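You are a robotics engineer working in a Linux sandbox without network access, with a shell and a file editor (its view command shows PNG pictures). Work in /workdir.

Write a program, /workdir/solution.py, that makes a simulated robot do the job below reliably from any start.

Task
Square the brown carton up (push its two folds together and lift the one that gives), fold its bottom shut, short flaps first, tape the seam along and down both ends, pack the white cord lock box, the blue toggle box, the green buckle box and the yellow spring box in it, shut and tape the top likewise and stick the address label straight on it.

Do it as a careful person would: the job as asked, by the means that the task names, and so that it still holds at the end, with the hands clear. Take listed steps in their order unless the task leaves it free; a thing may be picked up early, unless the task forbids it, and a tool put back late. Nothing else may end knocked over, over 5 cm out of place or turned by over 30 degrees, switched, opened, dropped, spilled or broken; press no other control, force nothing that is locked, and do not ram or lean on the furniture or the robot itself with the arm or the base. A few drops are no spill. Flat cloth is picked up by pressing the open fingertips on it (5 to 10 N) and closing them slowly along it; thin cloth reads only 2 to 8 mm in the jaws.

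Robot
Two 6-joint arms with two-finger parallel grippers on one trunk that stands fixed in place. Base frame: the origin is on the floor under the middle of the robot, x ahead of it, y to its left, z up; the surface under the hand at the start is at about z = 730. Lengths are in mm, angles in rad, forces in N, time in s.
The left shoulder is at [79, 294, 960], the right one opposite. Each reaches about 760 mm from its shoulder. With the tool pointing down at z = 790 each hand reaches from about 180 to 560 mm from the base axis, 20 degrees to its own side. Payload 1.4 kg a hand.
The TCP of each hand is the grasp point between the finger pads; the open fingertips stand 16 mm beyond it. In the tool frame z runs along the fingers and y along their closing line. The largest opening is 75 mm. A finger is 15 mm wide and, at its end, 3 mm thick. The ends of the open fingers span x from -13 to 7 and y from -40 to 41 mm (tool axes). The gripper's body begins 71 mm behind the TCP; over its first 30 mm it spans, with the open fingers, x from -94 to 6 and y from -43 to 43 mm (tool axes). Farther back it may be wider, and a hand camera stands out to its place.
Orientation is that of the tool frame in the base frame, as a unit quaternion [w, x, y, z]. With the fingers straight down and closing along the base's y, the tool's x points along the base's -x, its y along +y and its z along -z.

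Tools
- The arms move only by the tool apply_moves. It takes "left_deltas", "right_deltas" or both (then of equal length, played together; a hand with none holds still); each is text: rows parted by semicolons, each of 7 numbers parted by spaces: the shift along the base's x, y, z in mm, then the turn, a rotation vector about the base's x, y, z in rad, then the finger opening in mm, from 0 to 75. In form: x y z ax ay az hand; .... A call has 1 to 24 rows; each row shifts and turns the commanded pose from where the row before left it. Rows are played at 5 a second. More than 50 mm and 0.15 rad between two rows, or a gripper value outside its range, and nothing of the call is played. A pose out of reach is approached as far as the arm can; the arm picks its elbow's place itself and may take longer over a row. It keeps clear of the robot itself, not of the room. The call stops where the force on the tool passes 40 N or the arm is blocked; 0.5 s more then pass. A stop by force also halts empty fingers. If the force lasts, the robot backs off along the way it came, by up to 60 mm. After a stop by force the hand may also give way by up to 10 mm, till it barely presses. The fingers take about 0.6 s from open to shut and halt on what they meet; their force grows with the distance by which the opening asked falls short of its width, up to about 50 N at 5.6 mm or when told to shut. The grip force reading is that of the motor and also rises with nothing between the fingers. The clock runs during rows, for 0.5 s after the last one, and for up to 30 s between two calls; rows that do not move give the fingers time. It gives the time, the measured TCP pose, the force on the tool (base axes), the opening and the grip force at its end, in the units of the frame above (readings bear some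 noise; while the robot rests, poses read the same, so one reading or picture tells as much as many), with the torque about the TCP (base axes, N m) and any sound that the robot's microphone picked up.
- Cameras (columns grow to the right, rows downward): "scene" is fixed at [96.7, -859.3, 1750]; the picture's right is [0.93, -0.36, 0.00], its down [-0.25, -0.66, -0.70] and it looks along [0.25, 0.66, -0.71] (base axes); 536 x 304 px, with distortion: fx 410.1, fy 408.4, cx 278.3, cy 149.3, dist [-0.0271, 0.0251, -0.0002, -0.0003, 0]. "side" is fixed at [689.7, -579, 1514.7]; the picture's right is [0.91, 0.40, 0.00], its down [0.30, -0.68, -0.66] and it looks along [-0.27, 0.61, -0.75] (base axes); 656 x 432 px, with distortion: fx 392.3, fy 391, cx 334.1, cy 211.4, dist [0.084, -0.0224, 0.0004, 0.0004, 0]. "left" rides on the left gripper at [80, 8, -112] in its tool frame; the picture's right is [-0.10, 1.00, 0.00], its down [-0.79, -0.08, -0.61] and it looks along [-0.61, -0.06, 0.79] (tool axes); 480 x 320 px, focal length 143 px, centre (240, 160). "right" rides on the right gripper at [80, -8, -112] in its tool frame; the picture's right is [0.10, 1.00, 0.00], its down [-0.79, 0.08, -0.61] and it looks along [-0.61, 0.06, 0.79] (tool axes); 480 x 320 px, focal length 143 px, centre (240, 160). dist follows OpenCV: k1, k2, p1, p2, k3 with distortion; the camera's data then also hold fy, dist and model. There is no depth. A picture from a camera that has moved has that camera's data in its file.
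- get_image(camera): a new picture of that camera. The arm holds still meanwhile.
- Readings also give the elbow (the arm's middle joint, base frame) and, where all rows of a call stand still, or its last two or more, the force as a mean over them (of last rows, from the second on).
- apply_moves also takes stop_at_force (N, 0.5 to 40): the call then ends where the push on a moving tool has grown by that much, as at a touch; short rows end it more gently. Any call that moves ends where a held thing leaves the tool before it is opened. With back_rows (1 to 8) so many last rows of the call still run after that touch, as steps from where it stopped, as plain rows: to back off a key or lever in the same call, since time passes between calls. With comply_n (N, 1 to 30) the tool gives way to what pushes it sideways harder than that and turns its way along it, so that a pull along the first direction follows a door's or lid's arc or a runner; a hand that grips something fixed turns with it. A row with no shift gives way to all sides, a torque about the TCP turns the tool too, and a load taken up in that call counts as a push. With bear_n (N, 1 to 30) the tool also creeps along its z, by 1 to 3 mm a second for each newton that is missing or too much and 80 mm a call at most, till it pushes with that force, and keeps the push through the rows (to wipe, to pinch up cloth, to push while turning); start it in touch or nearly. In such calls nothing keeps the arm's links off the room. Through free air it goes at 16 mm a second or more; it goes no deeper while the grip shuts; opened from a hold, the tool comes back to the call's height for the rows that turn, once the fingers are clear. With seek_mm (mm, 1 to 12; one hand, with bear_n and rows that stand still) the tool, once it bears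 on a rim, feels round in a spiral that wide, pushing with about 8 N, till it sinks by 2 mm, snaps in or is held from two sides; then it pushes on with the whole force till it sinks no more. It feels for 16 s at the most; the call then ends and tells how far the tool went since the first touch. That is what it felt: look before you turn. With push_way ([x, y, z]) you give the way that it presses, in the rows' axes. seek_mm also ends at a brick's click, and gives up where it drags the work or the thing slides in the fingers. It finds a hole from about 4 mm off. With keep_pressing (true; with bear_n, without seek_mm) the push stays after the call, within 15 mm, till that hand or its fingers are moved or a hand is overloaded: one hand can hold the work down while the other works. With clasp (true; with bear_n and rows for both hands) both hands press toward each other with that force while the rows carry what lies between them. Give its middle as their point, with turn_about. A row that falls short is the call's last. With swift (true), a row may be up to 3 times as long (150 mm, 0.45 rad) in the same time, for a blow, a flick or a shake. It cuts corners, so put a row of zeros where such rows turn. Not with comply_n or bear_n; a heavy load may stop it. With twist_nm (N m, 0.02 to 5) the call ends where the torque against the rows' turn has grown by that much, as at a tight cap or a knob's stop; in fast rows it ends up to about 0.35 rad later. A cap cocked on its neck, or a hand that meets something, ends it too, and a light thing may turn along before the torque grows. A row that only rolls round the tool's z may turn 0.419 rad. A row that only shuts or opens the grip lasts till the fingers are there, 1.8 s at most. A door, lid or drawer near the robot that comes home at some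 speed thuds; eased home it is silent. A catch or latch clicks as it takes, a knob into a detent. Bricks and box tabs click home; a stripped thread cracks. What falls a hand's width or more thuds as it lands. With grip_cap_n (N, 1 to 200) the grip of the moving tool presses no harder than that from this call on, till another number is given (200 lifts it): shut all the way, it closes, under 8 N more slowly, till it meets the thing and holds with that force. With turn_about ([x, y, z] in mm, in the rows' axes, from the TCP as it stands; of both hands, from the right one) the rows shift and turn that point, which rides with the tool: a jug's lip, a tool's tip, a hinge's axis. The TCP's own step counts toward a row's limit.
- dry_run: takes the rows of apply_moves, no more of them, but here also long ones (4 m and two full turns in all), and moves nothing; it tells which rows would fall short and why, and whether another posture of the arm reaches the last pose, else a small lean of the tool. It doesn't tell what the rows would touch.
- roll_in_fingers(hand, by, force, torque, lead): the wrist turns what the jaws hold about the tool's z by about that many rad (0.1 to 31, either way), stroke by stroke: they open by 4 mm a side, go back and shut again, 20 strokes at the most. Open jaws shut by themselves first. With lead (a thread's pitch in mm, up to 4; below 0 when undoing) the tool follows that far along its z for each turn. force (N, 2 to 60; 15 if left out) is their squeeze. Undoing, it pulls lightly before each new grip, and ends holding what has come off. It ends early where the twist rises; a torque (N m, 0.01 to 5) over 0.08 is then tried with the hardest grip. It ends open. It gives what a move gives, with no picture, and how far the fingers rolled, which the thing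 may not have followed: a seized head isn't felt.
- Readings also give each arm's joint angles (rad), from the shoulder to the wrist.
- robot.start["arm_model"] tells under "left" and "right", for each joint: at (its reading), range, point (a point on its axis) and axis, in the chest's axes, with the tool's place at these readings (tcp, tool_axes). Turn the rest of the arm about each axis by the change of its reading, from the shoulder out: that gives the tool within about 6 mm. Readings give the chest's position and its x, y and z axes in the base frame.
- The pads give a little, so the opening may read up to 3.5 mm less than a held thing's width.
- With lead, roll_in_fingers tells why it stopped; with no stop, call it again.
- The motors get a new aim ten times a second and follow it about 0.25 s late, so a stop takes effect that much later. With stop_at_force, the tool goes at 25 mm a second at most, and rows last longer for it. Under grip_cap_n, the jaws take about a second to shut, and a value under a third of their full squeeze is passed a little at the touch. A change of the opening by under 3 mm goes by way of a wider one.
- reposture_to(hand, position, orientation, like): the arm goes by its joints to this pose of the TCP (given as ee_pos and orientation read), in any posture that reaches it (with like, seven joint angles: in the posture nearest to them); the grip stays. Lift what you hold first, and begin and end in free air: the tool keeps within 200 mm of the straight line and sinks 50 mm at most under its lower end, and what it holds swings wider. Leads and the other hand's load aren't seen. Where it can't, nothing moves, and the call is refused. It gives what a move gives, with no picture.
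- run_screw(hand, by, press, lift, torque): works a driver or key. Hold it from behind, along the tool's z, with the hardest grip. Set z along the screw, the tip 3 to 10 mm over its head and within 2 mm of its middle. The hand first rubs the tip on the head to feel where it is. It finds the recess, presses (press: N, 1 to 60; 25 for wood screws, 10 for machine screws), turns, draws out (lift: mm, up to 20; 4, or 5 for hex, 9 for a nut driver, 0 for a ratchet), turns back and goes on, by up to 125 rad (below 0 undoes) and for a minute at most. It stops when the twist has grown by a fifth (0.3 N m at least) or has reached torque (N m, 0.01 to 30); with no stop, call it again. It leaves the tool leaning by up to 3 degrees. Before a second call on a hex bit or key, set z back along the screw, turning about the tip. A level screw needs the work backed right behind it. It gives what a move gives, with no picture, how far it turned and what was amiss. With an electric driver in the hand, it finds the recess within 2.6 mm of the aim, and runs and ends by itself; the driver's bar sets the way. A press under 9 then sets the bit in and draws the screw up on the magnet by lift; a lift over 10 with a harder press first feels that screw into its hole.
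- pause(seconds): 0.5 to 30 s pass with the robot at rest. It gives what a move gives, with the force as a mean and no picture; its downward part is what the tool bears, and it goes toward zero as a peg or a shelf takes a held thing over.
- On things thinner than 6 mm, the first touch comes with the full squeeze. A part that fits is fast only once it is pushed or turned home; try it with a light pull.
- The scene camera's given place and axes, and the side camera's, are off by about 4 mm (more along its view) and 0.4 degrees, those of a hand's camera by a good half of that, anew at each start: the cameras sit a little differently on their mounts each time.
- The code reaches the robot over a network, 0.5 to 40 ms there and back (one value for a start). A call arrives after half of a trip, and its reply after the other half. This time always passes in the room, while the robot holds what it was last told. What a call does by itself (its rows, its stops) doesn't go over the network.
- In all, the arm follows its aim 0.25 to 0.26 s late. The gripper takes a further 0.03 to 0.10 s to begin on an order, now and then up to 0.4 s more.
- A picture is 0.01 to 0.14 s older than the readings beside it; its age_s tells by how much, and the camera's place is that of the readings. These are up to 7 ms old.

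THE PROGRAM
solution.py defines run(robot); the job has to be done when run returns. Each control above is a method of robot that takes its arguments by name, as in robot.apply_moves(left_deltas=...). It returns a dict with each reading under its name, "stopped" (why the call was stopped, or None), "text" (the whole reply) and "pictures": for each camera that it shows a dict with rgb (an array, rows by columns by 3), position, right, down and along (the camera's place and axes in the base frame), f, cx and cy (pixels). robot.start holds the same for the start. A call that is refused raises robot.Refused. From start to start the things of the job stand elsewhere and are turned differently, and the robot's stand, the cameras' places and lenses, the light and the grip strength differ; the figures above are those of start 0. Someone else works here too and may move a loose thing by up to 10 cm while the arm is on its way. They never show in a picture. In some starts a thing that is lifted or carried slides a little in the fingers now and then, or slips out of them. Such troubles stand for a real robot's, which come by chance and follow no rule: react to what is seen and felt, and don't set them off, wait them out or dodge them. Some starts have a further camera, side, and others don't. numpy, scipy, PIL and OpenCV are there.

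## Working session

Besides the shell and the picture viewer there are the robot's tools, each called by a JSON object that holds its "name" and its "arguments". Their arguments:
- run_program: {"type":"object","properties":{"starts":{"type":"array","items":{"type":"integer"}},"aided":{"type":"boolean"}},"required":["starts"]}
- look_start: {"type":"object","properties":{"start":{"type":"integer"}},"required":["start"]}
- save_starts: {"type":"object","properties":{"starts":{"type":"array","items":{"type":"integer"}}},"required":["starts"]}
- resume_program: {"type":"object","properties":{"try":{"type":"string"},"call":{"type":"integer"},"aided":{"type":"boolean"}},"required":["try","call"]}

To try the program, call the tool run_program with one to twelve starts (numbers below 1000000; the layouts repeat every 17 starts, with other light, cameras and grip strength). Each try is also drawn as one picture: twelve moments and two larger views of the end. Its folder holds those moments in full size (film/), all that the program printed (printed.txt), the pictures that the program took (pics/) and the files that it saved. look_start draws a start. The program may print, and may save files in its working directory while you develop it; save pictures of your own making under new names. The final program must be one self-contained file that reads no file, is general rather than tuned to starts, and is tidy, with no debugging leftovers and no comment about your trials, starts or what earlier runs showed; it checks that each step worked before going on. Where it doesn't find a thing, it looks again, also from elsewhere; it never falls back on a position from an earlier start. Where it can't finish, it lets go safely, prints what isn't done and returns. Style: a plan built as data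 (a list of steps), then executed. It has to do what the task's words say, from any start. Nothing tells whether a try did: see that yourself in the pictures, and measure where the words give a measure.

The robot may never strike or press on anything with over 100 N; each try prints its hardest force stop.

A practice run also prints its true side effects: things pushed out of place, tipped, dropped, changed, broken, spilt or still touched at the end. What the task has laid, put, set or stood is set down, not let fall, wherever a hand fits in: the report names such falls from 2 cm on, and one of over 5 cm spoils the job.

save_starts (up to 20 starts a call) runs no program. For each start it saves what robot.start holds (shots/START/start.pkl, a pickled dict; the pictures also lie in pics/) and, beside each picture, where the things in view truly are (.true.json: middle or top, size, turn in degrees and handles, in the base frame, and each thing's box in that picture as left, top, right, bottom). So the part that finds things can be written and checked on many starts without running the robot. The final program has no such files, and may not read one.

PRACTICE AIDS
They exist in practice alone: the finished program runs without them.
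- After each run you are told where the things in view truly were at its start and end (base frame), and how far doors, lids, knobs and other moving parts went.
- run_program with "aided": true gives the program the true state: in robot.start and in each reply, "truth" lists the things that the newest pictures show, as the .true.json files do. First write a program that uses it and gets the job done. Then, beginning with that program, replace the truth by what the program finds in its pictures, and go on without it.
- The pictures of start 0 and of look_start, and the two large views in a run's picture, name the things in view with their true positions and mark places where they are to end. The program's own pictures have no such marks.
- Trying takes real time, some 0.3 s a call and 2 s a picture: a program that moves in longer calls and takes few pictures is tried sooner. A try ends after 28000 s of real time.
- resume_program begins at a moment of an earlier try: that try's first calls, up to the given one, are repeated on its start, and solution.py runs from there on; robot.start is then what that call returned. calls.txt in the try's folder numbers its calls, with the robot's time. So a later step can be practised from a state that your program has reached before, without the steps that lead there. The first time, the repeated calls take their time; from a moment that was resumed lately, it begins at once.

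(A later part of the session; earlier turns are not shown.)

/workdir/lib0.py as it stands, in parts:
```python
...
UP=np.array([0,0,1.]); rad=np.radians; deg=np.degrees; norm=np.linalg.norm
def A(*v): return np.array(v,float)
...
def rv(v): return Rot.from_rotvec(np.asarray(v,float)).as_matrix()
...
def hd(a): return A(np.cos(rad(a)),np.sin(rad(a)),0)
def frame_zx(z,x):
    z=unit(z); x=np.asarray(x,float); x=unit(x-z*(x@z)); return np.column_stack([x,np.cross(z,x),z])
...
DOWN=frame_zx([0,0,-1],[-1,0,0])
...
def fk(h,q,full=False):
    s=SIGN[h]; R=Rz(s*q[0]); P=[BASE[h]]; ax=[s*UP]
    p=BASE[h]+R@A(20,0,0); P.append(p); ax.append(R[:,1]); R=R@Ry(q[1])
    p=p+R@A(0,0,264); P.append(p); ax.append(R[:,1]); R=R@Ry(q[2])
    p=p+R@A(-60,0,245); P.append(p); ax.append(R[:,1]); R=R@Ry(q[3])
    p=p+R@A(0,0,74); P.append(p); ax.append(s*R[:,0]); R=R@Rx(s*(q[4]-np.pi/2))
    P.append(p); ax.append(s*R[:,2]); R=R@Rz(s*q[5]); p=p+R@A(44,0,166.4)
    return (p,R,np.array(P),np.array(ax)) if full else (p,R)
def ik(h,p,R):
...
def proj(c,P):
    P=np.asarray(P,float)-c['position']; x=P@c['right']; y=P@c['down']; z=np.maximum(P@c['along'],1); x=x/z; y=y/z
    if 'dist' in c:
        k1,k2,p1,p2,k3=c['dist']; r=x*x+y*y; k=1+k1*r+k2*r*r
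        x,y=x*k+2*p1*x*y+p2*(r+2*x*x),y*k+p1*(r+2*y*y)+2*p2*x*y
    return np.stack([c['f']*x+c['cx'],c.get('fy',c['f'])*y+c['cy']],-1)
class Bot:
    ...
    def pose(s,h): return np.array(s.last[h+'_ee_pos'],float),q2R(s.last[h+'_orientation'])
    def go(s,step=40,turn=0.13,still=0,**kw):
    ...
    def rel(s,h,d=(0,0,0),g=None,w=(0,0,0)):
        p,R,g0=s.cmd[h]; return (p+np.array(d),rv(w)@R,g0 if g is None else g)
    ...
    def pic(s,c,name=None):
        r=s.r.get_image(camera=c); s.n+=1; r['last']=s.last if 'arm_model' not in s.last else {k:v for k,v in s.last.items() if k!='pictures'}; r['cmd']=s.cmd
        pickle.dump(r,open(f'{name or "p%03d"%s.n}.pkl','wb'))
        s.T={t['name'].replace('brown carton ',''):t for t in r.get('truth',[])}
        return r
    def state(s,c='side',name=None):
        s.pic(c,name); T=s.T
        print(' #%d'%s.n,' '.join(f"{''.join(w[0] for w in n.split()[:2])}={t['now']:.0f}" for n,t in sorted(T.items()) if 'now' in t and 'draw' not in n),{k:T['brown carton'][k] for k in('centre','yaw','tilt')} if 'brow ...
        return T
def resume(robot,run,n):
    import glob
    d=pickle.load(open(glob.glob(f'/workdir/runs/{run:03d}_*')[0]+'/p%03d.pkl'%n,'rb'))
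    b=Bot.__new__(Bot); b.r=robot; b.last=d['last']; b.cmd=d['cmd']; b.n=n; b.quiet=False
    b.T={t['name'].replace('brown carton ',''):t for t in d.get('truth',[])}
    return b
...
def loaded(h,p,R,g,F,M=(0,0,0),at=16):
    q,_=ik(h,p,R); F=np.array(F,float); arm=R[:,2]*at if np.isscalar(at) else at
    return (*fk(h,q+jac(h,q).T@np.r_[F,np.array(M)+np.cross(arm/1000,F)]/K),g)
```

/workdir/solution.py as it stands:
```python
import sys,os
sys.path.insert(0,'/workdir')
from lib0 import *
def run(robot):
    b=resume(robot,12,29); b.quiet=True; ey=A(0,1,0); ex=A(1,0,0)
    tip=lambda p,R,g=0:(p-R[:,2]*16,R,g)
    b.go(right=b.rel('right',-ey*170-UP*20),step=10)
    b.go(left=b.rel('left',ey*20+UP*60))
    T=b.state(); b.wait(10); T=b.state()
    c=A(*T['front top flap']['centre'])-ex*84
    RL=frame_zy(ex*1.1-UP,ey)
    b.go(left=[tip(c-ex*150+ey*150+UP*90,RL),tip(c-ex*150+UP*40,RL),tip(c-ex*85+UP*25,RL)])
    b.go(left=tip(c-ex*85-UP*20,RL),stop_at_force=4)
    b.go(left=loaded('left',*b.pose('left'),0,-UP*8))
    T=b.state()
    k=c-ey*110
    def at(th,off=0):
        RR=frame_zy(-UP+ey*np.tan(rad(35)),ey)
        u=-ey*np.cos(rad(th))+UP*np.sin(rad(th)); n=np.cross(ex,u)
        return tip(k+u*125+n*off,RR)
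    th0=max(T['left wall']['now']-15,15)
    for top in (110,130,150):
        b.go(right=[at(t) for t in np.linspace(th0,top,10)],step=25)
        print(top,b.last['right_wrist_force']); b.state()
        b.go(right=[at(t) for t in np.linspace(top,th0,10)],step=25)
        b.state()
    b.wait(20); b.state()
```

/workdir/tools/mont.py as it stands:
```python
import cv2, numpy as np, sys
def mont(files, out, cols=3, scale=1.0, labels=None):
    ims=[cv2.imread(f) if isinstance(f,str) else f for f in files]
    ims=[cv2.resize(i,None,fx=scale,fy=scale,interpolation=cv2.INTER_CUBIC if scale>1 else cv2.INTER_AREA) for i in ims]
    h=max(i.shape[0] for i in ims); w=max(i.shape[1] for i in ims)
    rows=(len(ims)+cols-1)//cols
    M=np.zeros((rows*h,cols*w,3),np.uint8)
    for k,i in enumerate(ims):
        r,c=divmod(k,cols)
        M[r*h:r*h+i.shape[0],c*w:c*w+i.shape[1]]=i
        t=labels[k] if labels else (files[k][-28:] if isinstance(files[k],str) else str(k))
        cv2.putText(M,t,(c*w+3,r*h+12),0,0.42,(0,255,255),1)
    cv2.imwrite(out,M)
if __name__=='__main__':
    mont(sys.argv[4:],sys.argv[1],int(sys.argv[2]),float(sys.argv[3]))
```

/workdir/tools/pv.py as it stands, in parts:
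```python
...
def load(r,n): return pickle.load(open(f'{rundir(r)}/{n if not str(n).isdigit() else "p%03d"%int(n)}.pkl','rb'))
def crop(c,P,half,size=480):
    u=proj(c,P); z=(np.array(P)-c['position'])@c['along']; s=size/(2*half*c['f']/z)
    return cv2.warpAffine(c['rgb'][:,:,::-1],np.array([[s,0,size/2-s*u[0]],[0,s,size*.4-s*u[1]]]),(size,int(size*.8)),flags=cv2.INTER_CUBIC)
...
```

{"name": "resume_program", "arguments": {"try": "012_start4", "call": 29, "aided": true}}

```text
start 4: the program crashed; ended at 38 s after 5 calls; force stops 0; side effects: none; picture: runs/013_start4/film.png
truly, at the start (base frame, mm): white cord lock box middle [525.0, 378.0, 748.0], turned 149.0 degrees; brown carton inside top [408.0, 23.0, 808.0], turned -90.0 degrees; blue toggle box middle [325.0, 371.0, 748.0], turned -108.0 degrees; green buckle box middle [616.0, 167.0, 748.0], turned -173.0 degrees; yellow spring box middle [493.0, 209.0, 748.0], turned 143.0 degrees; address label middle [643.0, -357.0, 805.0], turned -90.0 degrees; brown carton back bottom flap middle [364.0, -127.0, 741.0], turned to 0.0 degrees (shut 90.0, open 0.0); brown carton left bottom flap middle [368.0, 58.0, 738.0], turned to 0.0 degrees (shut 90.0, open 0.0); brown carton front bottom flap middle [364.0, 23.0, 732.0], turned to 0.0 degrees (shut 90.0, open 0.0); brown carton right bottom flap middle [368.0, -162.0, 734.0], turned to -0.0 degrees (shut 90.0, open 0.0); brown carton left wall middle [448.0, 58.0, 738.0], turned to 2.0 degrees (shut 90.0, open 0.0); brown carton back wall middle [448.0, -127.0, 741.0], turned to 178.0 degrees (shut 90.0, open 0.0); brown carton right wall middle [448.0, -162.0, 734.0], turned to 2.0 degrees (shut 90.0, open 0.0); brown carton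 left top flap middle [528.0, 58.0, 738.0], turned to 0.0 degrees (shut 90.0, open 0.0); brown carton front top flap middle [532.0, 23.0, 732.0], turned to 0.0 degrees (shut 90.0, open 0.0); brown carton back top flap middle [532.0, -127.0, 741.0], turned to 0.0 degrees (shut 90.0, open 0.0)
truly, at the end (base frame, mm): brown carton middle [451.0, 23.0, 732.0], turned -90.0 degrees; white cord lock box middle [525.0, 378.0, 748.0], turned 149.0 degrees; brown carton inside top [411.0, 23.0, 808.0], turned -90.0 degrees; blue toggle box middle [325.0, 371.0, 748.0], turned -108.0 degrees; green buckle box middle [616.0, 167.0, 748.0], turned -173.0 degrees; yellow spring box middle [495.0, 209.0, 748.0], turned 144.0 degrees; address label middle [643.0, -357.0, 805.0], turned -90.0 degrees; brown carton left wall middle [451.0, 74.0, 779.0], turned to 35.8 degrees (shut 90.0, open 0.0); brown carton left bottom flap middle [371.0, 74.0, 779.0], turned to 0.0 degrees (shut 90.0, open 0.0); brown carton left top flap middle [531.0, 74.0, 779.0], turned to 0.0 degrees (shut 90.0, open 0.0); brown carton right wall middle [451.0, -149.0, 776.0], turned to 35.8 degrees (shut 90.0, open 0.0); brown carton right top flap middle [531.0, -148.0, 776.0], turned to -0.0 degrees (shut 90.0, open 0.0); brown carton back wall middle [451.0, -98.0, 823.0], turned to 144.2 degrees (shut 90.0, open 0.0); brown carton right bottom flap middle [371.0, -149.0, 776.0], turned to -0.0 degrees (shut 90.0, open 0.0); brown carton back top flap middle [535.0, -98.0, 823.0], turned to 0.0 degrees (shut 90.0, open 0.0); brown carton back bottom flap middle [367.0, -98.0, 823.0], turned to 0.0 degrees (shut 90.0, open 0.0)
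truly, parts that move: brown carton back bottom flap turns from 90 (shut) to 0 (open) degrees: 0 at the start, 0 to 0 on the way, 0 at the end; brown carton left bottom flap turns from 90 (shut) to 0 (open) degrees: 0 at the start, 0 to 0 on the way, 0 at the end; brown carton front bottom flap turns from 90 (shut) to 0 (open) degrees: 0 at the start, 0 to 0.1 on the way, 0.1 at the end; brown carton right bottom flap turns from 90 (shut) to 0 (open) degrees: -0 at the start, -0 to -0 on the way, -0 at the end; brown carton left wall turns from 90 (shut) to 0 (open) degrees: 2 at the start, 2 to 98.2 on the way, 35.8 at the end; brown carton back wall turns from 90 (shut) to 0 (open) degrees: 178 at the start, 81.8 to 178 on the way, 144.2 at the end; brown carton right wall turns from 90 (shut) to 0 (open) degrees: 2 at the start, 2 to 98.2 on the way, 35.8 at the end; brown carton left top flap turns from 90 (shut) to 0 (open) degrees: 0 at the start, 0 to 0 on the way, 0 at the end
 #32 bb=0 bt=0 bw=144 lb=0 lt=0 lw=36 rb=-0 rt=-0 rw=36 {'centre': [451.0, 23.0, 732.0], 'yaw': -90.0, 'tilt': 0}
 #34 bb=0 bt=0 bw=144 lb=0 lt=0 lw=36 rb=-0 rt=-0 rw=36 {'centre': [451.0, 23.0, 732.0], 'yaw': -90.0, 'tilt': 0}
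Traceback (most recent call last):
  File "solution.py", line 10, in run
    c=A(*T['front top flap']['centre'])-ex*84
         ~^^^^^^^^^^^^^^^^^^
KeyError: 'front top flap'
```

```bash
cd /workdir; cat >> lib0.py <<'EOF'
def carton_from_truth(T):
    """-> origin (front wall centre), R cols (u to left wall, v to back, w to top), theta, flap angles"""
    th=next((T[n]['now'] for n in('left wall','right wall') if n in T),None)
    if th is None: th=180-T['back wall']['now'] if 'back wall' in T else 90
    c,s=np.cos(rad(th)),np.sin(rad(th)); d=A(-c,s,0); n=A(s,c,0)
    W={'front':(A(0,0,0),A(0,1,0),45.5),'back':(A(0,3.5,0)+150*d,A(0,-1,0),45.5),'left':(A(110,1.75,0)+75*d+1.75*n,-n,42),'right':(A(-110,1.75,0)+75*d-1.75*n,n,42)}
    X=[];Y=[];VX=[];VY=[];fl={}
    if 'brown carton' in T: X.append(A(0,0,0)); Y.append(T['brown carton']['centre'])
    for k,(p,inn,hh) in W.items():
        if k+' wall' in T: X.append(p); Y.append(T[k+' wall']['centre'])
        for e,sg in(('top',1),('bottom',-1)):
            t=T.get(f'{k} {e} flap')
            if t:
                a=rad(t['now']); fl[k[0]+e[0]]=t['now']; w=A(0,0,sg)
                X+=[p+w*hh,p+w*hh+38*(w*np.cos(a)+inn*np.sin(a))]; Y+=[t['pivot'],t['centre']]
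                VX.append(np.cross(w,inn)*100); VY.append(A(*t['axis'])*100)
    X=np.array(X);Y=np.array(Y,float)
    R=Rot.align_vectors(np.vstack([Y-Y.mean(0)]+VY),np.vstack([X-X.mean(0)]+VX))[0].as_matrix()
    o=Y.mean(0)-R@X.mean(0)
    return o,R,th,fl,np.abs(X@R.T+o-Y).max()
def _state(s,c='side',name=None):
    s.pic(c,name); T=s.T
    try: o,R,th,fl,e=s.C=carton_from_truth(T)
    except Exception as ex: print(' #%d no carton'%s.n); return T
    print(' #%d th=%.0f'%(s.n,th),' '.join(f'{k}={v:.0f}' for k,v in fl.items() if abs(v)>.5),'mid',(o+R@A(-75*np.cos(rad(th)),1.75+75*np.sin(rad(th)),0)).round(),'u',R[:,0],'w',R[:,2],'e%.1f'%e if e>2 else '')
    return T
Bot.state=_state
EOF
sed -i "s/    c=A(\*T\['front top flap'\]\['centre'\])-ex\*84/    c=b.C[0]/; s/    T=b.state(); b.wait(10); T=b.state()/    T=b.state()/; s/T\['left wall'\]\['now'\]-15/b.C[2]-15/" solution.py
```

```text
(no output)
```

{"name": "resume_program", "arguments": {"try": "012_start4", "call": 29, "aided": true}}

```text
start 4: the program ran to its end; ended at 76 s after 21 calls; force stops 0; side effects: none; picture: runs/014_start4/film.png
truly, at the start (base frame, mm): white cord lock box middle [525.0, 378.0, 748.0], turned 149.0 degrees; brown carton inside top [408.0, 23.0, 808.0], turned -90.0 degrees; blue toggle box middle [325.0, 371.0, 748.0], turned -108.0 degrees; green buckle box middle [616.0, 167.0, 748.0], turned -173.0 degrees; yellow spring box middle [493.0, 209.0, 748.0], turned 143.0 degrees; address label middle [643.0, -357.0, 805.0], turned -90.0 degrees; brown carton back bottom flap middle [364.0, -127.0, 741.0], turned to 0.0 degrees (shut 90.0, open 0.0); brown carton left bottom flap middle [368.0, 58.0, 738.0], turned to 0.0 degrees (shut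 90.0, open 0.0); brown carton front bottom flap middle [364.0, 23.0, 732.0], turned to 0.0 degrees (shut 90.0, open 0.0); brown carton right bottom flap middle [368.0, -162.0, 734.0], turned to -0.0 degrees (shut 90.0, open 0.0); brown carton left wall middle [448.0, 58.0, 738.0], turned to 2.0 degrees (shut 90.0, open 0.0); brown carton back wall middle [448.0, -127.0, 741.0], turned to 178.0 degrees (shut 90.0, open 0.0); brown carton right wall middle [448.0, -162.0, 734.0], turned to 2.0 degrees (shut 90.0, open 0.0); brown carton left top flap middle [528.0, 58.0, 738.0], turned to 0.0 degrees (shut 90.0, open 0.0); brown carton front top flap middle [532.0, 23.0, 732.0], turned to 0.0 degrees (shut 90.0, open 0.0); brown carton back top flap middle [532.0, -127.0, 741.0], turned to 0.0 degrees (shut 90.0, open 0.0)
truly, at the end (base frame, mm): white cord lock box middle [525.0, 378.0, 748.0], turned 149.0 degrees; brown carton inside top [411.0, 111.0, 808.0], turned -87.0 degrees; blue toggle box middle [325.0, 371.0, 748.0], turned -108.0 degrees; green buckle box middle [618.0, 168.0, 748.0], turned -175.0 degrees; yellow spring box middle [483.0, 258.0, 748.0], turned 170.0 degrees; address label middle [643.0, -357.0, 805.0], turned -90.0 degrees; brown carton left bottom flap middle [369.0, 151.0, 764.0], turned to 0.8 degrees (shut 90.0, open 0.0); brown carton front bottom flap middle [367.0, 109.0, 732.0], turned to 0.5 degrees (shut 90.0, open 0.0); brown carton left wall middle [449.0, 154.0, 765.0], turned to 23.0 degrees (shut 90.0, open 0.0); brown carton right wall middle [459.0, -67.0, 761.0], turned to 23.0 degrees (shut 90.0, open 0.0); brown carton right bottom flap middle [379.0, -70.0, 761.0], turned to -0.0 degrees (shut 90.0, open 0.0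); brown carton right top flap middle [538.0, -63.0, 761.0], turned to -0.0 degrees (shut 90.0, open 0.0); brown carton back wall middle [457.0, -25.0, 794.0], turned to 157.0 degrees (shut 90.0, open 0.0); brown carton back bottom flap middle [373.0, -29.0, 794.0], turned to 0.0 degrees (shut 90.0, open 0.0); brown carton back top flap middle [540.0, -21.0, 794.0], turned to 0.0 degrees (shut 90.0, open 0.0); brown carton left top flap middle [528.0, 158.0, 765.0], turned to 0.0 degrees (shut 90.0, open 0.0)
truly, parts that move: brown carton back bottom flap turns from 90 (shut) to 0 (open) degrees: 0 at the start, 0 to 0 on the way, 0 at the end; brown carton left bottom flap turns from 90 (shut) to 0 (open) degrees: 0 at the start, 0 to 7 on the way, 0.8 at the end; brown carton front bottom flap turns from 90 (shut) to 0 (open) degrees: 0 at the start, 0 to 0.7 on the way, 0.5 at the end; brown carton right bottom flap turns from 90 (shut) to 0 (open) degrees: -0 at the start, -0 to -0 on the way, -0 at the end; brown carton left wall turns from 90 (shut) to 0 (open) degrees: 2 at the start, 2 to 98.2 on the way, 23 at the end; brown carton back wall turns from 90 (shut) to 0 (open) degrees: 178 at the start, 81.8 to 178 on the way, 157 at the end; brown carton right wall turns from 90 (shut) to 0 (open) degrees: 2 at the start, 2 to 98.2 on the way, 23 at the end; brown carton left top flap turns from 90 (shut) to 0 (open) degrees: 0 at the start, 0 to 0 on the way, 0 at the end
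 #32 th=36  mid [450. -37. 777.] u [0. 1. 0.] w [ 1. -0. -0.] 
  !! left hand out of reach, approached as far as the arm can: row 8 (row 8: the arm would meet the robot's body; short by 10.0 mm and 0.07 rad)
  !! left hand out of reach, approached as far as the arm can: row 2 (row 2: the arm would meet the robot's body; short by 6.0 mm and 0.0 rad)
  !! left hand out of reach, approached as far as the arm can: row 1 (row 1: the arm would meet the robot's body; short by 37.0 mm and 0.052 rad)
 #36 th=36  mid [450. -37. 777.] u [0. 1. 0.] w [ 1. -0. -0.] 
110 [-0.9, -3.0, 0.2]
 #38 th=75 fb=1 lb=7 mid [453.  76. 807.] u [-0.09  1.   -0.  ] w [1.   0.09 0.01] 
 #40 th=36 fb=1 lb=1 mid [454.  35. 778.] u [-0.07  1.    0.  ] w [ 1.    0.07 -0.  ] 
130 [-1.2, -0.1, 0.4]
 #42 th=36 fb=1 lb=1 mid [454.  35. 778.] u [-0.07  1.    0.  ] w [ 1.    0.07 -0.  ] 
 #44 th=36 fb=1 lb=1 mid [454.  35. 778.] u [-0.07  1.    0.  ] w [ 1.    0.07 -0.  ] 
150 [-2.3, -1.4, 1.1]
 #46 th=23 lb=1 mid [454.  44. 763.] u [-0.05  1.    0.  ] w [1.   0.05 0.  ] 
 #48 th=23 lb=1 mid [454.  44. 763.] u [-0.05  1.    0.  ] w [1.   0.05 0.  ] 
 #50 th=23 lb=1 mid [454.  44. 763.] u [-0.05  1.    0.  ] w [1.   0.05 0.  ]
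```

```bash
cd /workdir; cat >> lib0.py <<'EOF'
def rectify(c,o,ex,ey,w,h,s=2):
    """picture of plane through o, w x h mm, s px/mm; ex to the right, ey up"""
    X,Y=np.meshgrid((np.arange(int(w*s))/s-w/2),(h/2-np.arange(int(h*s))/s))
    u=proj(c,np.array(o)+X[...,None]*ex+Y[...,None]*ey).astype(np.float32)
    return cv2.remap(c['rgb'][:,:,::-1],u[...,0],u[...,1],cv2.INTER_CUBIC)
def grid(im,w,h,s=2,st=20):
    im=im.copy()
    for x in range(-int(w/2)//st*st,int(w/2),st):
        for y in range(-int(h/2)//st*st,int(h/2),st):
            cv2.circle(im,(int((x+w/2)*s),int((h/2-y)*s)),2 if x%100==0 or y%100==0 else 1,(0,255,0),-1)
    return im
EOF
python3 - <<'EOF'
import sys
sys.path.insert(0,'/workdir/tools')
from pv import *
s=pickle.load(open('shots/0/start.pkl','rb')); ims=[]
for c in (s['pictures']['side'],s['pictures']['scene'],load(5,'gun0')['pictures']['right'],load(5,'gun3')['pictures']['right']):
    ims.append(grid(rectify(c,A(415,-349,783),hd(-5),hd(85),400,200),400,200))
mont(ims,'v/m.png',2)
EOF
cat > solution.py <<'EOF'
import sys,os
sys.path.insert(0,'/workdir')
from lib0 import *
def run(robot):
    b=Bot(robot)
    b.go(right=([380,-440,900],DOWN,75))
    b.pic('right'); g=b.T['red tape gun']; print(g)
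    ex=hd(g['yaw']); ey=hd(g['yaw']+90); H=A(*g['handles'][0])+ex*25
    R=frame_zx(-UP,-ex)
    b.go(right=[(H+UP*60,R,60),(H-UP*6,R,60)],still=2); b.pic('right')
    b.go(right=b.rel('right',g=0),still=4); b.pic('right'); print(b.T['red tape gun'],b.last['right_gripper_force'])
    b.go(right=b.rel('right',UP*150),step=15,still=3); b.pic('right'); print(b.T['red tape gun'],b.last['right_moment'])
    b.go(right=([380,-150,900],rv([0,0,1.2])@DOWN,0),still=3); b.pic('right'); g=b.T['red tape gun']; print(g)
    head=A(*g['centre'])+hd(g['yaw'])*140-hd(g['yaw']+90)*45
    for az,dist,dz,tilt in ((-60,20,175,-10),(-60,110,120,15),(-30,130,30,55),(-90,130,30,55)):
        R=frame_zx(hd(az)*np.sin(rad(tilt))-UP*np.cos(rad(tilt)),-hd(az))
        cam=head-hd(az)*dist+UP*dz; p=cam-R@A(80,8,-112)
        b.go(left=(p,R,75)); b.pic('left')
EOF
```

```text
(no output)
```

View /workdir/v/m.png

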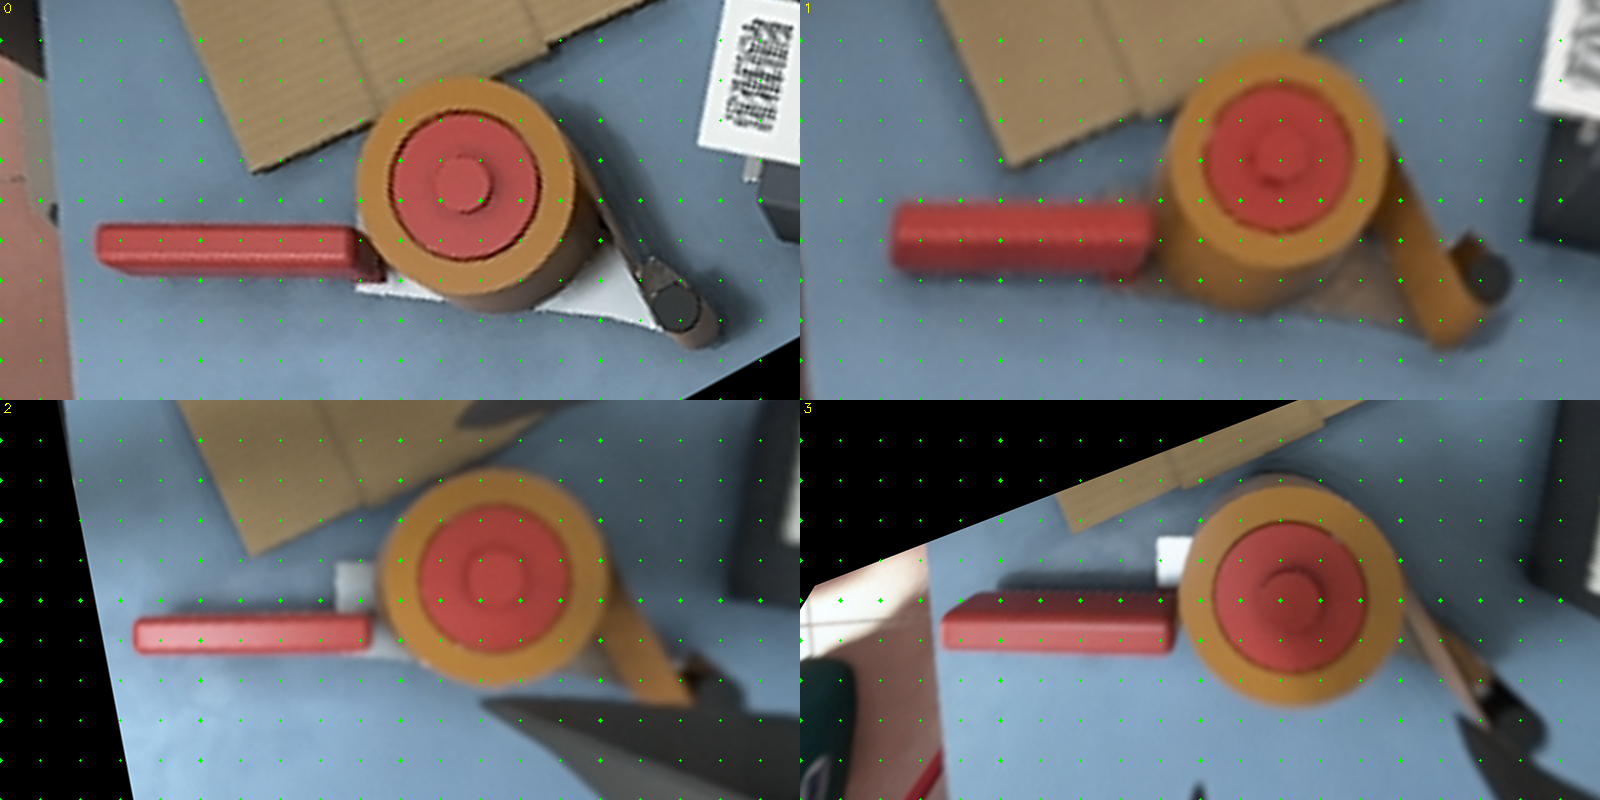

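{"name": "run_program", "arguments": {"starts": [4], "aided": true}}

```text
start 4: the program ran to its end; ended at 20 s after 18 calls; force stops 0; side effects: pk gun is still touched; picture: runs/015_start4/film.png
truly, at the start (base frame, mm): white cord lock box middle [525.0, 378.0, 748.0], turned 149.0 degrees; brown carton inside top [408.0, 23.0, 808.0], turned -90.0 degrees; blue toggle box middle [325.0, 371.0, 748.0], turned -108.0 degrees; green buckle box middle [616.0, 167.0, 748.0], turned -173.0 degrees; yellow spring box middle [493.0, 209.0, 748.0], turned 143.0 degrees; address label middle [643.0, -357.0, 805.0], turned -90.0 degrees; brown carton back bottom flap middle [364.0, -127.0, 741.0], turned to 0.0 degrees (shut 90.0, open 0.0); brown carton left bottom flap middle [368.0, 58.0, 738.0], turned to 0.0 degrees (shut 90.0, open 0.0); brown carton front bottom flap middle [364.0, 23.0, 732.0], turned to 0.0 degrees (shut 90.0, open 0.0); brown carton right bottom flap middle [368.0, -162.0, 734.0], turned to -0.0 degrees (shut 90.0, open 0.0); brown carton left wall middle [448.0, 58.0, 738.0], turned to 2.0 degrees (shut 90.0, open 0.0); brown carton back wall middle [448.0, -127.0, 741.0], turned to 178.0 degrees (shut 90.0, open 0.0); brown carton right wall middle [448.0, -162.0, 734.0], turned to 2.0 degrees (shut 90.0, open 0.0); brown carton left top flap middle [528.0, 58.0, 738.0], turned to 0.0 degrees (shut 90.0, open 0.0); brown carton front top flap middle [532.0, 23.0, 732.0], turned to 0.0 degrees (shut 90.0, open 0.0); brown carton back top flap middle [532.0, -127.0, 741.0], turned to 0.0 degrees (shut 90.0, open 0.0)
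truly, at the end (base frame, mm): brown carton middle [448.0, 23.0, 732.0], turned -90.0 degrees; white cord lock box middle [525.0, 378.0, 748.0], turned 149.0 degrees; brown carton inside top [408.0, 23.0, 808.0], turned -90.0 degrees; blue toggle box middle [325.0, 371.0, 748.0], turned -108.0 degrees; green buckle box middle [616.0, 167.0, 748.0], turned -173.0 degrees; yellow spring box middle [493.0, 209.0, 748.0], turned 143.0 degrees; address label middle [643.0, -357.0, 805.0], turned -90.0 degrees; red tape gun middle [378.0, -82.0, 885.0], turned 71.0 degrees; brown carton back bottom flap middle [364.0, -127.0, 741.0], turned to 0.0 degrees (shut 90.0, open 0.0); brown carton right bottom flap middle [368.0, -162.0, 734.0], turned to -0.0 degrees (shut 90.0, open 0.0); brown carton back wall middle [448.0, -127.0, 741.0], turned to 178.0 degrees (shut 90.0, open 0.0); brown carton right wall middle [448.0, -162.0, 734.0], turned to 2.0 degrees (shut 90.0, open 0.0); brown carton left bottom flap middle [368.0, 58.0, 738.0], turned to 0.0 degrees (shut 90.0, open 0.0); brown carton left wall middle [448.0, 58.0, 738.0], turned to 2.0 degrees (shut 90.0, open 0.0); brown carton back top flap middle [532.0, -127.0, 741.0], turned to 0.0 degrees (shut 90.0, open 0.0); brown carton right top flap middle [528.0, -162.0, 734.0], turned to -0.0 degrees (shut 90.0, open 0.0)
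truly, parts that move: brown carton back bottom flap turns from 90 (shut) to 0 (open) degrees: 0 at the start, 0 to 0 on the way, 0 at the end; brown carton left bottom flap turns from 90 (shut) to 0 (open) degrees: 0 at the start, 0 to 0 on the way, 0 at the end; brown carton front bottom flap turns from 90 (shut) to 0 (open) degrees: 0 at the start, 0 to 0 on the way, 0 at the end; brown carton right bottom flap turns from 90 (shut) to 0 (open) degrees: -0 at the start, -0 to -0 on the way, -0 at the end; brown carton left wall turns from 90 (shut) to 0 (open) degrees: 2 at the start, 2 to 2 on the way, 2 at the end; brown carton back wall turns from 90 (shut) to 0 (open) degrees: 178 at the start, 178 to 178 on the way, 178 at the end; brown carton right wall turns from 90 (shut) to 0 (open) degrees: 2 at the start, 2 to 2 on the way, 2 at the end; brown carton left top flap turns from 90 (shut) to 0 (open) degrees: 0 at the start, 0 to 0 on the way, 0 at the end
 #1 t2.8 r p [ 375.3 -438.3  900.1] err [-4.7  1.7  0.1] [-0.3  0.5 -0.3] F [-2.0, 1.3, 0.0] gap 75.1
{'name': 'red tape gun', 'centre': [476.0, -457.0, 759.0], 'size': [307.0, 125.0, 58.0], 'yaw': 0.0, 'tilt': 0, 'foot_top_z': [730.0, 788.0], 'handles': [[383.0, -474.0, 759.0]]}
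 #3 t4.7 r p [ 412.2 -475.9  759.5] err [ 4.2 -1.9  6.5] [-0.7 -0.3  0. ] F [0.2, -0.2, 0.2] gap 59.8
 #5 t6.7 r p [ 412.5 -475.1  757.9] err [ 4.5 -1.1  4.9] [-0.3 -0.5 -0.1] F [0.4, 0.5, 3.0] gap 22.0
{'name': 'red tape gun', 'centre': [477.0, -456.0, 759.0], 'size': [307.0, 125.0, 58.0], 'yaw': 3.0, 'tilt': 1, 'foot_top_z': [729.0, 789.0], 'handles': [[384.0, -478.0, 759.0]]} 53.6
 #7 t9.8 r p [ 397.9 -469.3  884.4] err [-10.1   4.7 -18.6] [ 1.   3.9 -0.1] F [0.3, 0.0, -4.4] gap 22.0
{'name': 'red tape gun', 'centre': [461.0, -451.0, 879.0], 'size': [307.0, 125.0, 58.0], 'yaw': 3.0, 'tilt': 5, 'foot_top_z': [837.0, 921.0], 'handles': [[369.0, -473.0, 886.0]]} [-0.06, 0.4, 0.0]
 #9 t12.9 r p [ 372.1 -154.8  892. ] err [-7.9 -4.8 -8. ] [-1.7  1.6 -0.6] F [-0.9, -0.9, -5.2] gap 22.0
{'name': 'red tape gun', 'centre': [378.0, -82.0, 884.0], 'size': [307.0, 125.0, 58.0], 'yaw': 71.0, 'tilt': 8, 'foot_top_z': [833.0, 936.0], 'handles': [[365.0, -175.0, 898.0]]}
UNREACH left 0 5 9 [478.87  -2.34 934.81] [ 0.5   0.85  0.8   1.58  1.6  -0.08] -0.11
  !! left hand out of reach, approached as far as the arm can: row 5 (row 5: joint 4 at its end (1 is at the shoulder); short by 9.0 mm and 0.035 rad)
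 #11 t14.4 l p [411.8 123.6 941.7] err [-67.1 125.9   6.9] [-3.3 -4.7 28.9] F [-1.7, 1.1, -0.7] gap 75.2
UNREACH left 0 1 4 [457.33  34.96 916.52] [ 0.66  1.21  0.24  1.76  1.6  -0.39] -0.35
 #13 t15.7 l p [390.9 159.  918.5] err [-66.4 124.    2. ] [-7.8  6.1 27. ] F [2.0, -0.9, 0.7] gap 75.2
 #15 t17.6 l p [402.9 150.2 917.9] err [-65.8 125.2   2.6] [-23.2   8.8  14. ] F [1.9, 0.1, -0.5] gap 75.2
 #17 t19.9 l p [388.9 152.7 919.6] err [-69.2 124.6   4.3] [-4.1 24.1 14.7] F [-1.2, -0.5, 0.4] gap 75.2
```

```bash
cd /workdir
python3 - <<'EOF'
import sys
sys.path.insert(0,'/workdir/tools')
from pv import *
ims=[]
for n in (12,14,16,18):
    c=load(15,n)['pictures']['left']; ims.append(crop(c,A(378,-82,870)+hd(71)*120-hd(161)*40,70,420)[::-1,::-1].copy())
mont(ims,'v/m.png',4)
EOF
```

```text
(no output)
```

View /workdir/v/m.png

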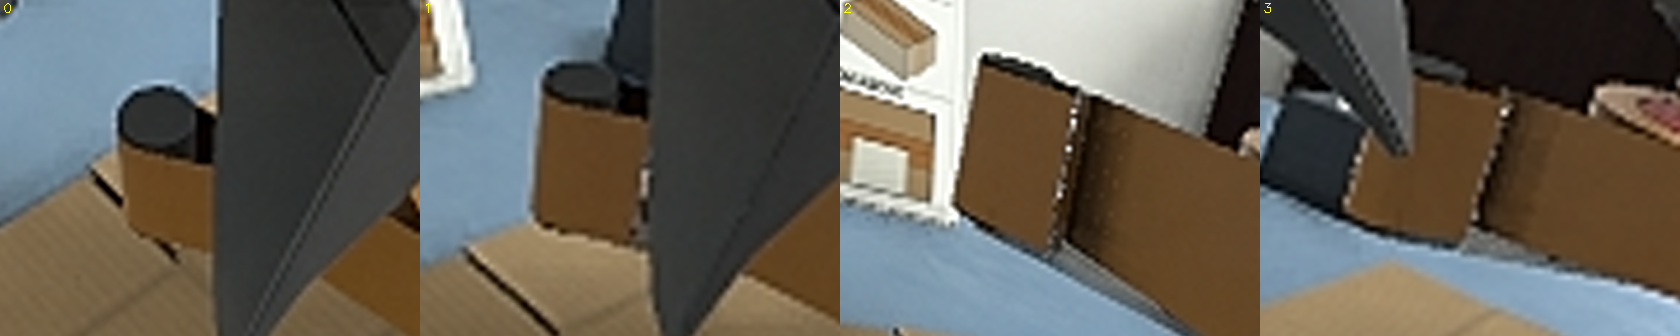

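```bash
cd /workdir; cat > solution.py <<'EOF'
import sys,os
sys.path.insert(0,'/workdir')
from lib0 import *
def run(robot):
    b=Bot(robot); b.quiet=True
    b.go(right=([330,-440,900],DOWN,75))
    b.pic('right'); g=b.T['red tape gun']; print(g, b.T.get('label feeder'))
    ex=hd(g['yaw']); H=A(*g['handles'][0])+ex*25
    R=frame_zx(-UP,-ex)
    b.go(right=[(H+UP*60,R,60),(H-UP*8,R,60)],still=2)
    b.go(right=b.rel('right',g=0),still=4)
    b.go(right=b.rel('right',UP*60),step=15)
    fx=hd(-14); fy=hd(76); c=A(622,-275,0)+fx*26
    def at(a,l,beta,F=(0,0),z=768):
        R=frame_zx(-UP,-hd(-14-beta)); P=c+fx*a+fy*l+UP*z; arm=R@A(-209,-34,0)
        f=fx*F[0]+fy*F[1]; W=UP*4.5
        return loaded('right',P-arm,R,0,f+W,M=np.cross(arm/1000,f)+np.cross(R@A(-.12,0,0),W),at=0)
    def do(*a,**k):
        b.go(right=at(*a,**k),step=10,turn=.06); b.pic('side'); g=b.T.get('red tape gun')
        if g:
            P=A(*g['centre'])+hd(g['yaw'])*141-hd(g['yaw']+90)*51-c
            print(b.n,a,'roller',round(P@fx),round(P@fy),g['centre'][2],'beta',-14-g['yaw'],g['tilt'],b.last['right_wrist_force'],[n for n in b.T if 'tape' in n and 'gun' not in n])
    do(-110,100,0,z=785); do(-15,100,0,z=775); do(-15,72,0,(0,-5)); do(-40,72,0,(0,-5)); do(-62,72,0,(0,-5));do(-72,60,0,(3,-4)); do(-72,20,-15,(5,-3)); do(-72,-40,-45,(5,-3))
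    do(-70,-66,-60,(5,-3)); do(-50,-72,-60,(3,4)); do(-15,-72,-60,(3,5)); do(-15,-72,-40,(3,5)); do(-15,-75,-20,(5,5)); do(-5,-85,0,(7,5)); do(-5,-130,0)
EOF
```

```text
(no output)
```

{"name": "run_program", "arguments": {"starts": [6], "aided": true}}

```text
start 6: the program ran to its end; ended at 45 s after 36 calls; force stops 0; side effects: pk gun is still touched; picture: runs/016_start6/film.png
truly, at the start (base frame, mm): white cord lock box middle [404.0, 257.0, 748.0], turned -112.0 degrees; brown carton inside top [414.0, 37.0, 808.0], turned -116.0 degrees; blue toggle box middle [395.0, 378.0, 748.0], turned -161.0 degrees; green buckle box middle [557.0, 242.0, 748.0], turned 68.0 degrees; yellow spring box middle [675.0, 359.0, 748.0], turned -165.0 degrees; address label middle [622.0, -275.0, 805.0], turned -104.0 degrees; brown carton back bottom flap middle [307.0, -78.0, 741.0], turned to 0.0 degrees (shut 90.0, open 0.0); brown carton right bottom flap middle [295.0, -111.0, 734.0], turned to -0.0 degrees (shut 90.0, open 0.0); brown carton back wall middle [383.0, -115.0, 741.0], turned to 178.0 degrees (shut 90.0, open 0.0); brown carton right wall middle [367.0, -147.0, 734.0], turned to 2.0 degrees (shut 90.0, open 0.0); brown carton back top flap middle [458.0, -152.0, 741.0], turned to 0.0 degrees (shut 90.0, open 0.0); brown carton right top flap middle [438.0, -182.0, 734.0], turned to -0.0 degrees (shut 90.0, open 0.0); brown carton front bottom flap middle [374.0, 57.0, 732.0], turned to 0.0 degrees (shut 90.0, open 0.0); brown carton left bottom flap middle [393.0, 86.0, 738.0], turned to 0.0 degrees (shut 90.0, open 0.0); brown carton left wall middle [465.0, 51.0, 738.0], turned to 2.0 degrees (shut 90.0, open 0.0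); brown carton front top flap middle [524.0, -18.0, 732.0], turned to 0.0 degrees (shut 90.0, open 0.0)
truly, at the end (base frame, mm): white cord lock box middle [404.0, 257.0, 748.0], turned -112.0 degrees; brown carton inside top [410.0, 40.0, 808.0], turned -116.0 degrees; blue toggle box middle [395.0, 378.0, 748.0], turned -161.0 degrees; green buckle box middle [557.0, 242.0, 748.0], turned 68.0 degrees; yellow spring box middle [675.0, 359.0, 748.0], turned -165.0 degrees; address label middle [613.0, -321.0, 805.0], turned -84.0 degrees; brown carton right top flap middle [436.0, -179.0, 734.0], turned to -0.1 degrees (shut 90.0, open 0.0); red tape gun middle [516.0, -225.0, 781.0], turned 13.0 degrees; brown carton back top flap middle [455.0, -149.0, 741.0], turned to 0.5 degrees (shut 90.0, open 0.0); brown carton right wall middle [364.0, -144.0, 734.0], turned to 2.0 degrees (shut 90.0, open 0.0); brown carton back wall middle [380.0, -112.0, 741.0], turned to 178.0 degrees (shut 90.0, open 0.0); label feeder middle [639.0, -318.0, 767.0], turned -84.0 degrees; brown carton right bottom flap middle [292.0, -109.0, 734.0], turned to 0.1 degrees (shut 90.0, open 0.0); brown carton back bottom flap middle [304.0, -76.0, 741.0], turned to 0.0 degrees (shut 90.0, open 0.0); brown carton front top flap middle [521.0, -15.0, 732.0], turned to 0.1 degrees (shut 90.0, open 0.0); brown carton left bottom flap middle [389.0, 89.0, 738.0], turned to -0.0 degrees (shut 90.0, open 0.0)
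truly, parts that move: brown carton back bottom flap turns from 90 (shut) to 0 (open) degrees: 0 at the start, 0 to 0 on the way, 0 at the end; brown carton right bottom flap turns from 90 (shut) to 0 (open) degrees: -0 at the start, -0 to 0.1 on the way, 0.1 at the end; brown carton back wall turns from 90 (shut) to 0 (open) degrees: 178 at the start, 178 to 178 on the way, 178 at the end; brown carton right wall turns from 90 (shut) to 0 (open) degrees: 2 at the start, 2 to 2 on the way, 2 at the end; brown carton back top flap turns from 90 (shut) to 0 (open) degrees: 0 at the start, 0 to 0.6 on the way, 0.5 at the end; brown carton right top flap turns from 90 (shut) to 0 (open) degrees: -0 at the start, -0.2 to -0 on the way, -0.1 at the end; brown carton front bottom flap turns from 90 (shut) to 0 (open) degrees: 0 at the start, 0 to 0.1 on the way, 0.1 at the end; brown carton left bottom flap turns from 90 (shut) to 0 (open) degrees: 0 at the start, 0 to 0 on the way, -0 at the end
{'name': 'red tape gun', 'centre': [524.0, -484.0, 759.0], 'size': [307.0, 125.0, 58.0], 'yaw': 2.0, 'tilt': 0, 'foot_top_z': [730.0, 788.0], 'handles': [[431.0, -504.0, 759.0]]} None
8 (-110, 100, 0) roller -99 98 784.0 beta 0.0 9 [-2.3, -2.3, -1.6] []
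10 (-15, 100, 0) roller -6 111 780.0 beta -1.0 8 [-3.1, 0.5, -1.5] []
12 (-15, 72, 0, (0, -5)) roller 5 75 771.0 beta 1.0 6 [-0.2, 4.3, 1.2] []
14 (-40, 72, 0, (0, -5)) roller -9 76 770.0 beta 0.0 4 [3.8, 4.4, -0.1] []
16 (-62, 72, 0, (0, -5)) roller -33 77 772.0 beta 0.0 5 [3.6, 3.6, -0.5] []
18 (-72, 60, 0, (3, -4)) roller -38 77 772.0 beta -1.0 4 [4.0, 3.6, -2.2] []
20 (-72, 20, -15, (5, -3)) roller -41 78 772.0 beta -22.0 3 [2.9, 6.7, -4.0] []
22 (-72, -40, -45, (5, -3)) roller -56 56 775.0 beta -58.0 1 [1.7, 8.9, -3.5] []
24 (-70, -66, -60, (5, -3)) roller -68 14 773.0 beta -70.0 3 [-0.2, 10.9, -3.3] []
26 (-50, -72, -60, (3, 4)) roller -68 14 770.0 beta -72.0 4 [-1.6, 4.6, -2.0] []
28 (-15, -72, -60, (3, 5)) roller -65 15 776.0 beta -74.0 8 [-9.7, 3.0, 1.4] []
30 (-15, -72, -40, (3, 5)) roller -54 19 775.0 beta -55.0 9 [-4.1, 2.0, 0.8] []
32 (-15, -75, -20, (5, 5)) roller -11 36 773.0 beta -37.0 7 [-0.5, 4.4, -4.1] []
34 (-5, -85, 0, (7, 5)) roller 28 50 789.0 beta -20.0 9 [-4.3, 4.2, -3.4] []
36 (-5, -130, 0) roller 8 41 781.0 beta -27.0 14 [0.3, 10.8, -0.3] []
```

```bash
cd /workdir; python3 tools/pv.py 16 4 420 120 610,-250,780 10 12 14 16 20 22 24 28 30 32 34 36
```

```text
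(no output)
```

View /workdir/v/m.png

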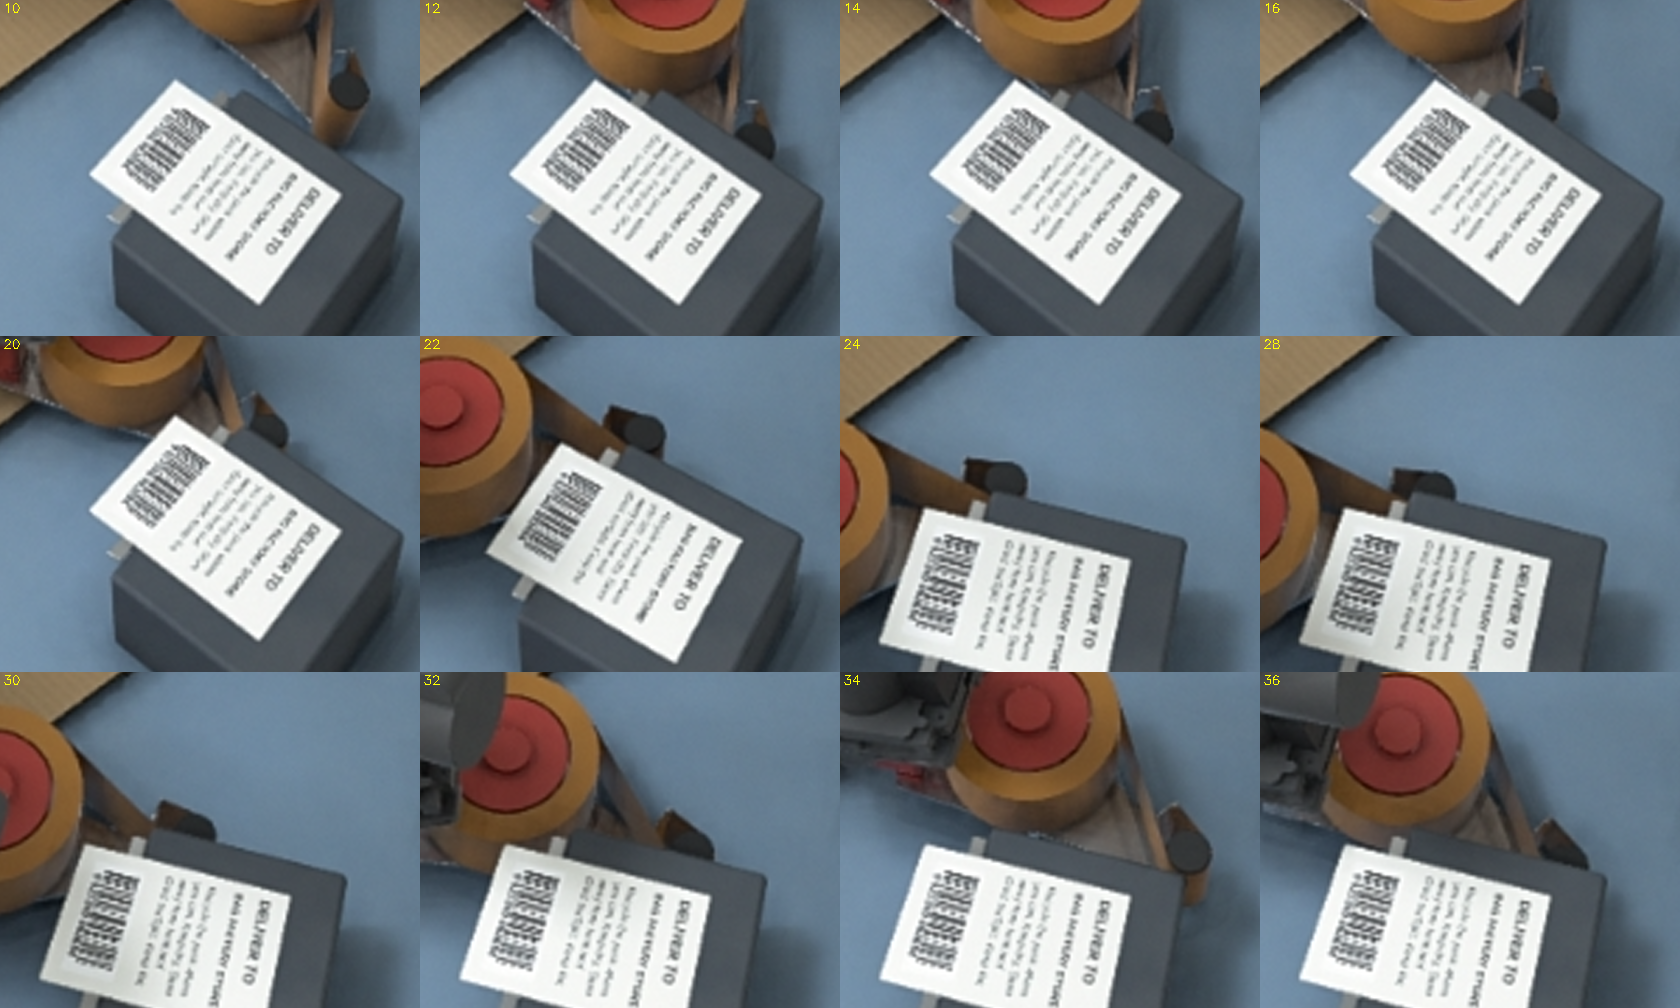

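```bash
cd /workdir; cat >> lib0.py <<'EOF'
def jpath(h,a,c,n=8):
    qa=ik(h,*a[:2])[0]; qc=ik(h,*c[:2])[0]
    return [(*fk(h,qa+(qc-qa)*t),c[2]) for t in np.linspace(0,1,n+1)[1:]]
def gun_at(P,t,beta,F=(0,0,0),roller=A(-209,-34,0)):
    gx=-UP*np.cos(rad(beta))+t*np.sin(rad(beta)); R=frame_zx(np.cross(t,UP),-gx); arm=R@roller; f=A(*F); W=UP*4.5
    return loaded('right',P-arm,R,0,f+W,M=np.cross(arm/1000,f)+np.cross(R@A(-.09,.015,0),W),at=0)
EOF
cat > solution.py <<'EOF'
import sys,os
sys.path.insert(0,'/workdir')
from lib0 import *
def run(robot):
    b=resume(robot,15,8)
    b.go(left=([450,70,790],DOWN,0)); b.go(left=([450,70,730],DOWN,0),stop_at_force=4)
    b.go(left=loaded('left',*b.pose('left'),0,-UP*20))
    t=hd(160); P=A(540,-170,742.5+12.5)
    b.go(right=jpath('right',b.cmd['right'],gun_at(P+UP*120,t,-40)))
    b.quiet=True
    def do(s,z,beta,F=(0,0)):
        b.go(right=gun_at(P+t*s+UP*z,t,beta,t*F[0]-UP*F[1]),step=10,turn=.06); b.pic('side'); g=b.T.get('red tape gun')
        print(b.n,s,z,beta,b.last['right_wrist_force'],g and g['centre'],[v for n,v in b.T.items() if 'tape' in n and 'gun' not in n])
    do(0,30,-40); print(b.T['red tape gun']); do(0,0,-40,(0,6)); do(30,0,-40,(4,6)); do(70,0,-40,(4,6)); do(120,0,-40,(4,6)); do(150,30,-40,(4,0)); b.pic('left'); do(150,30,0,(4,0)); do(150,20,20,(4,0))
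EOF
```

```text
(no output)
```

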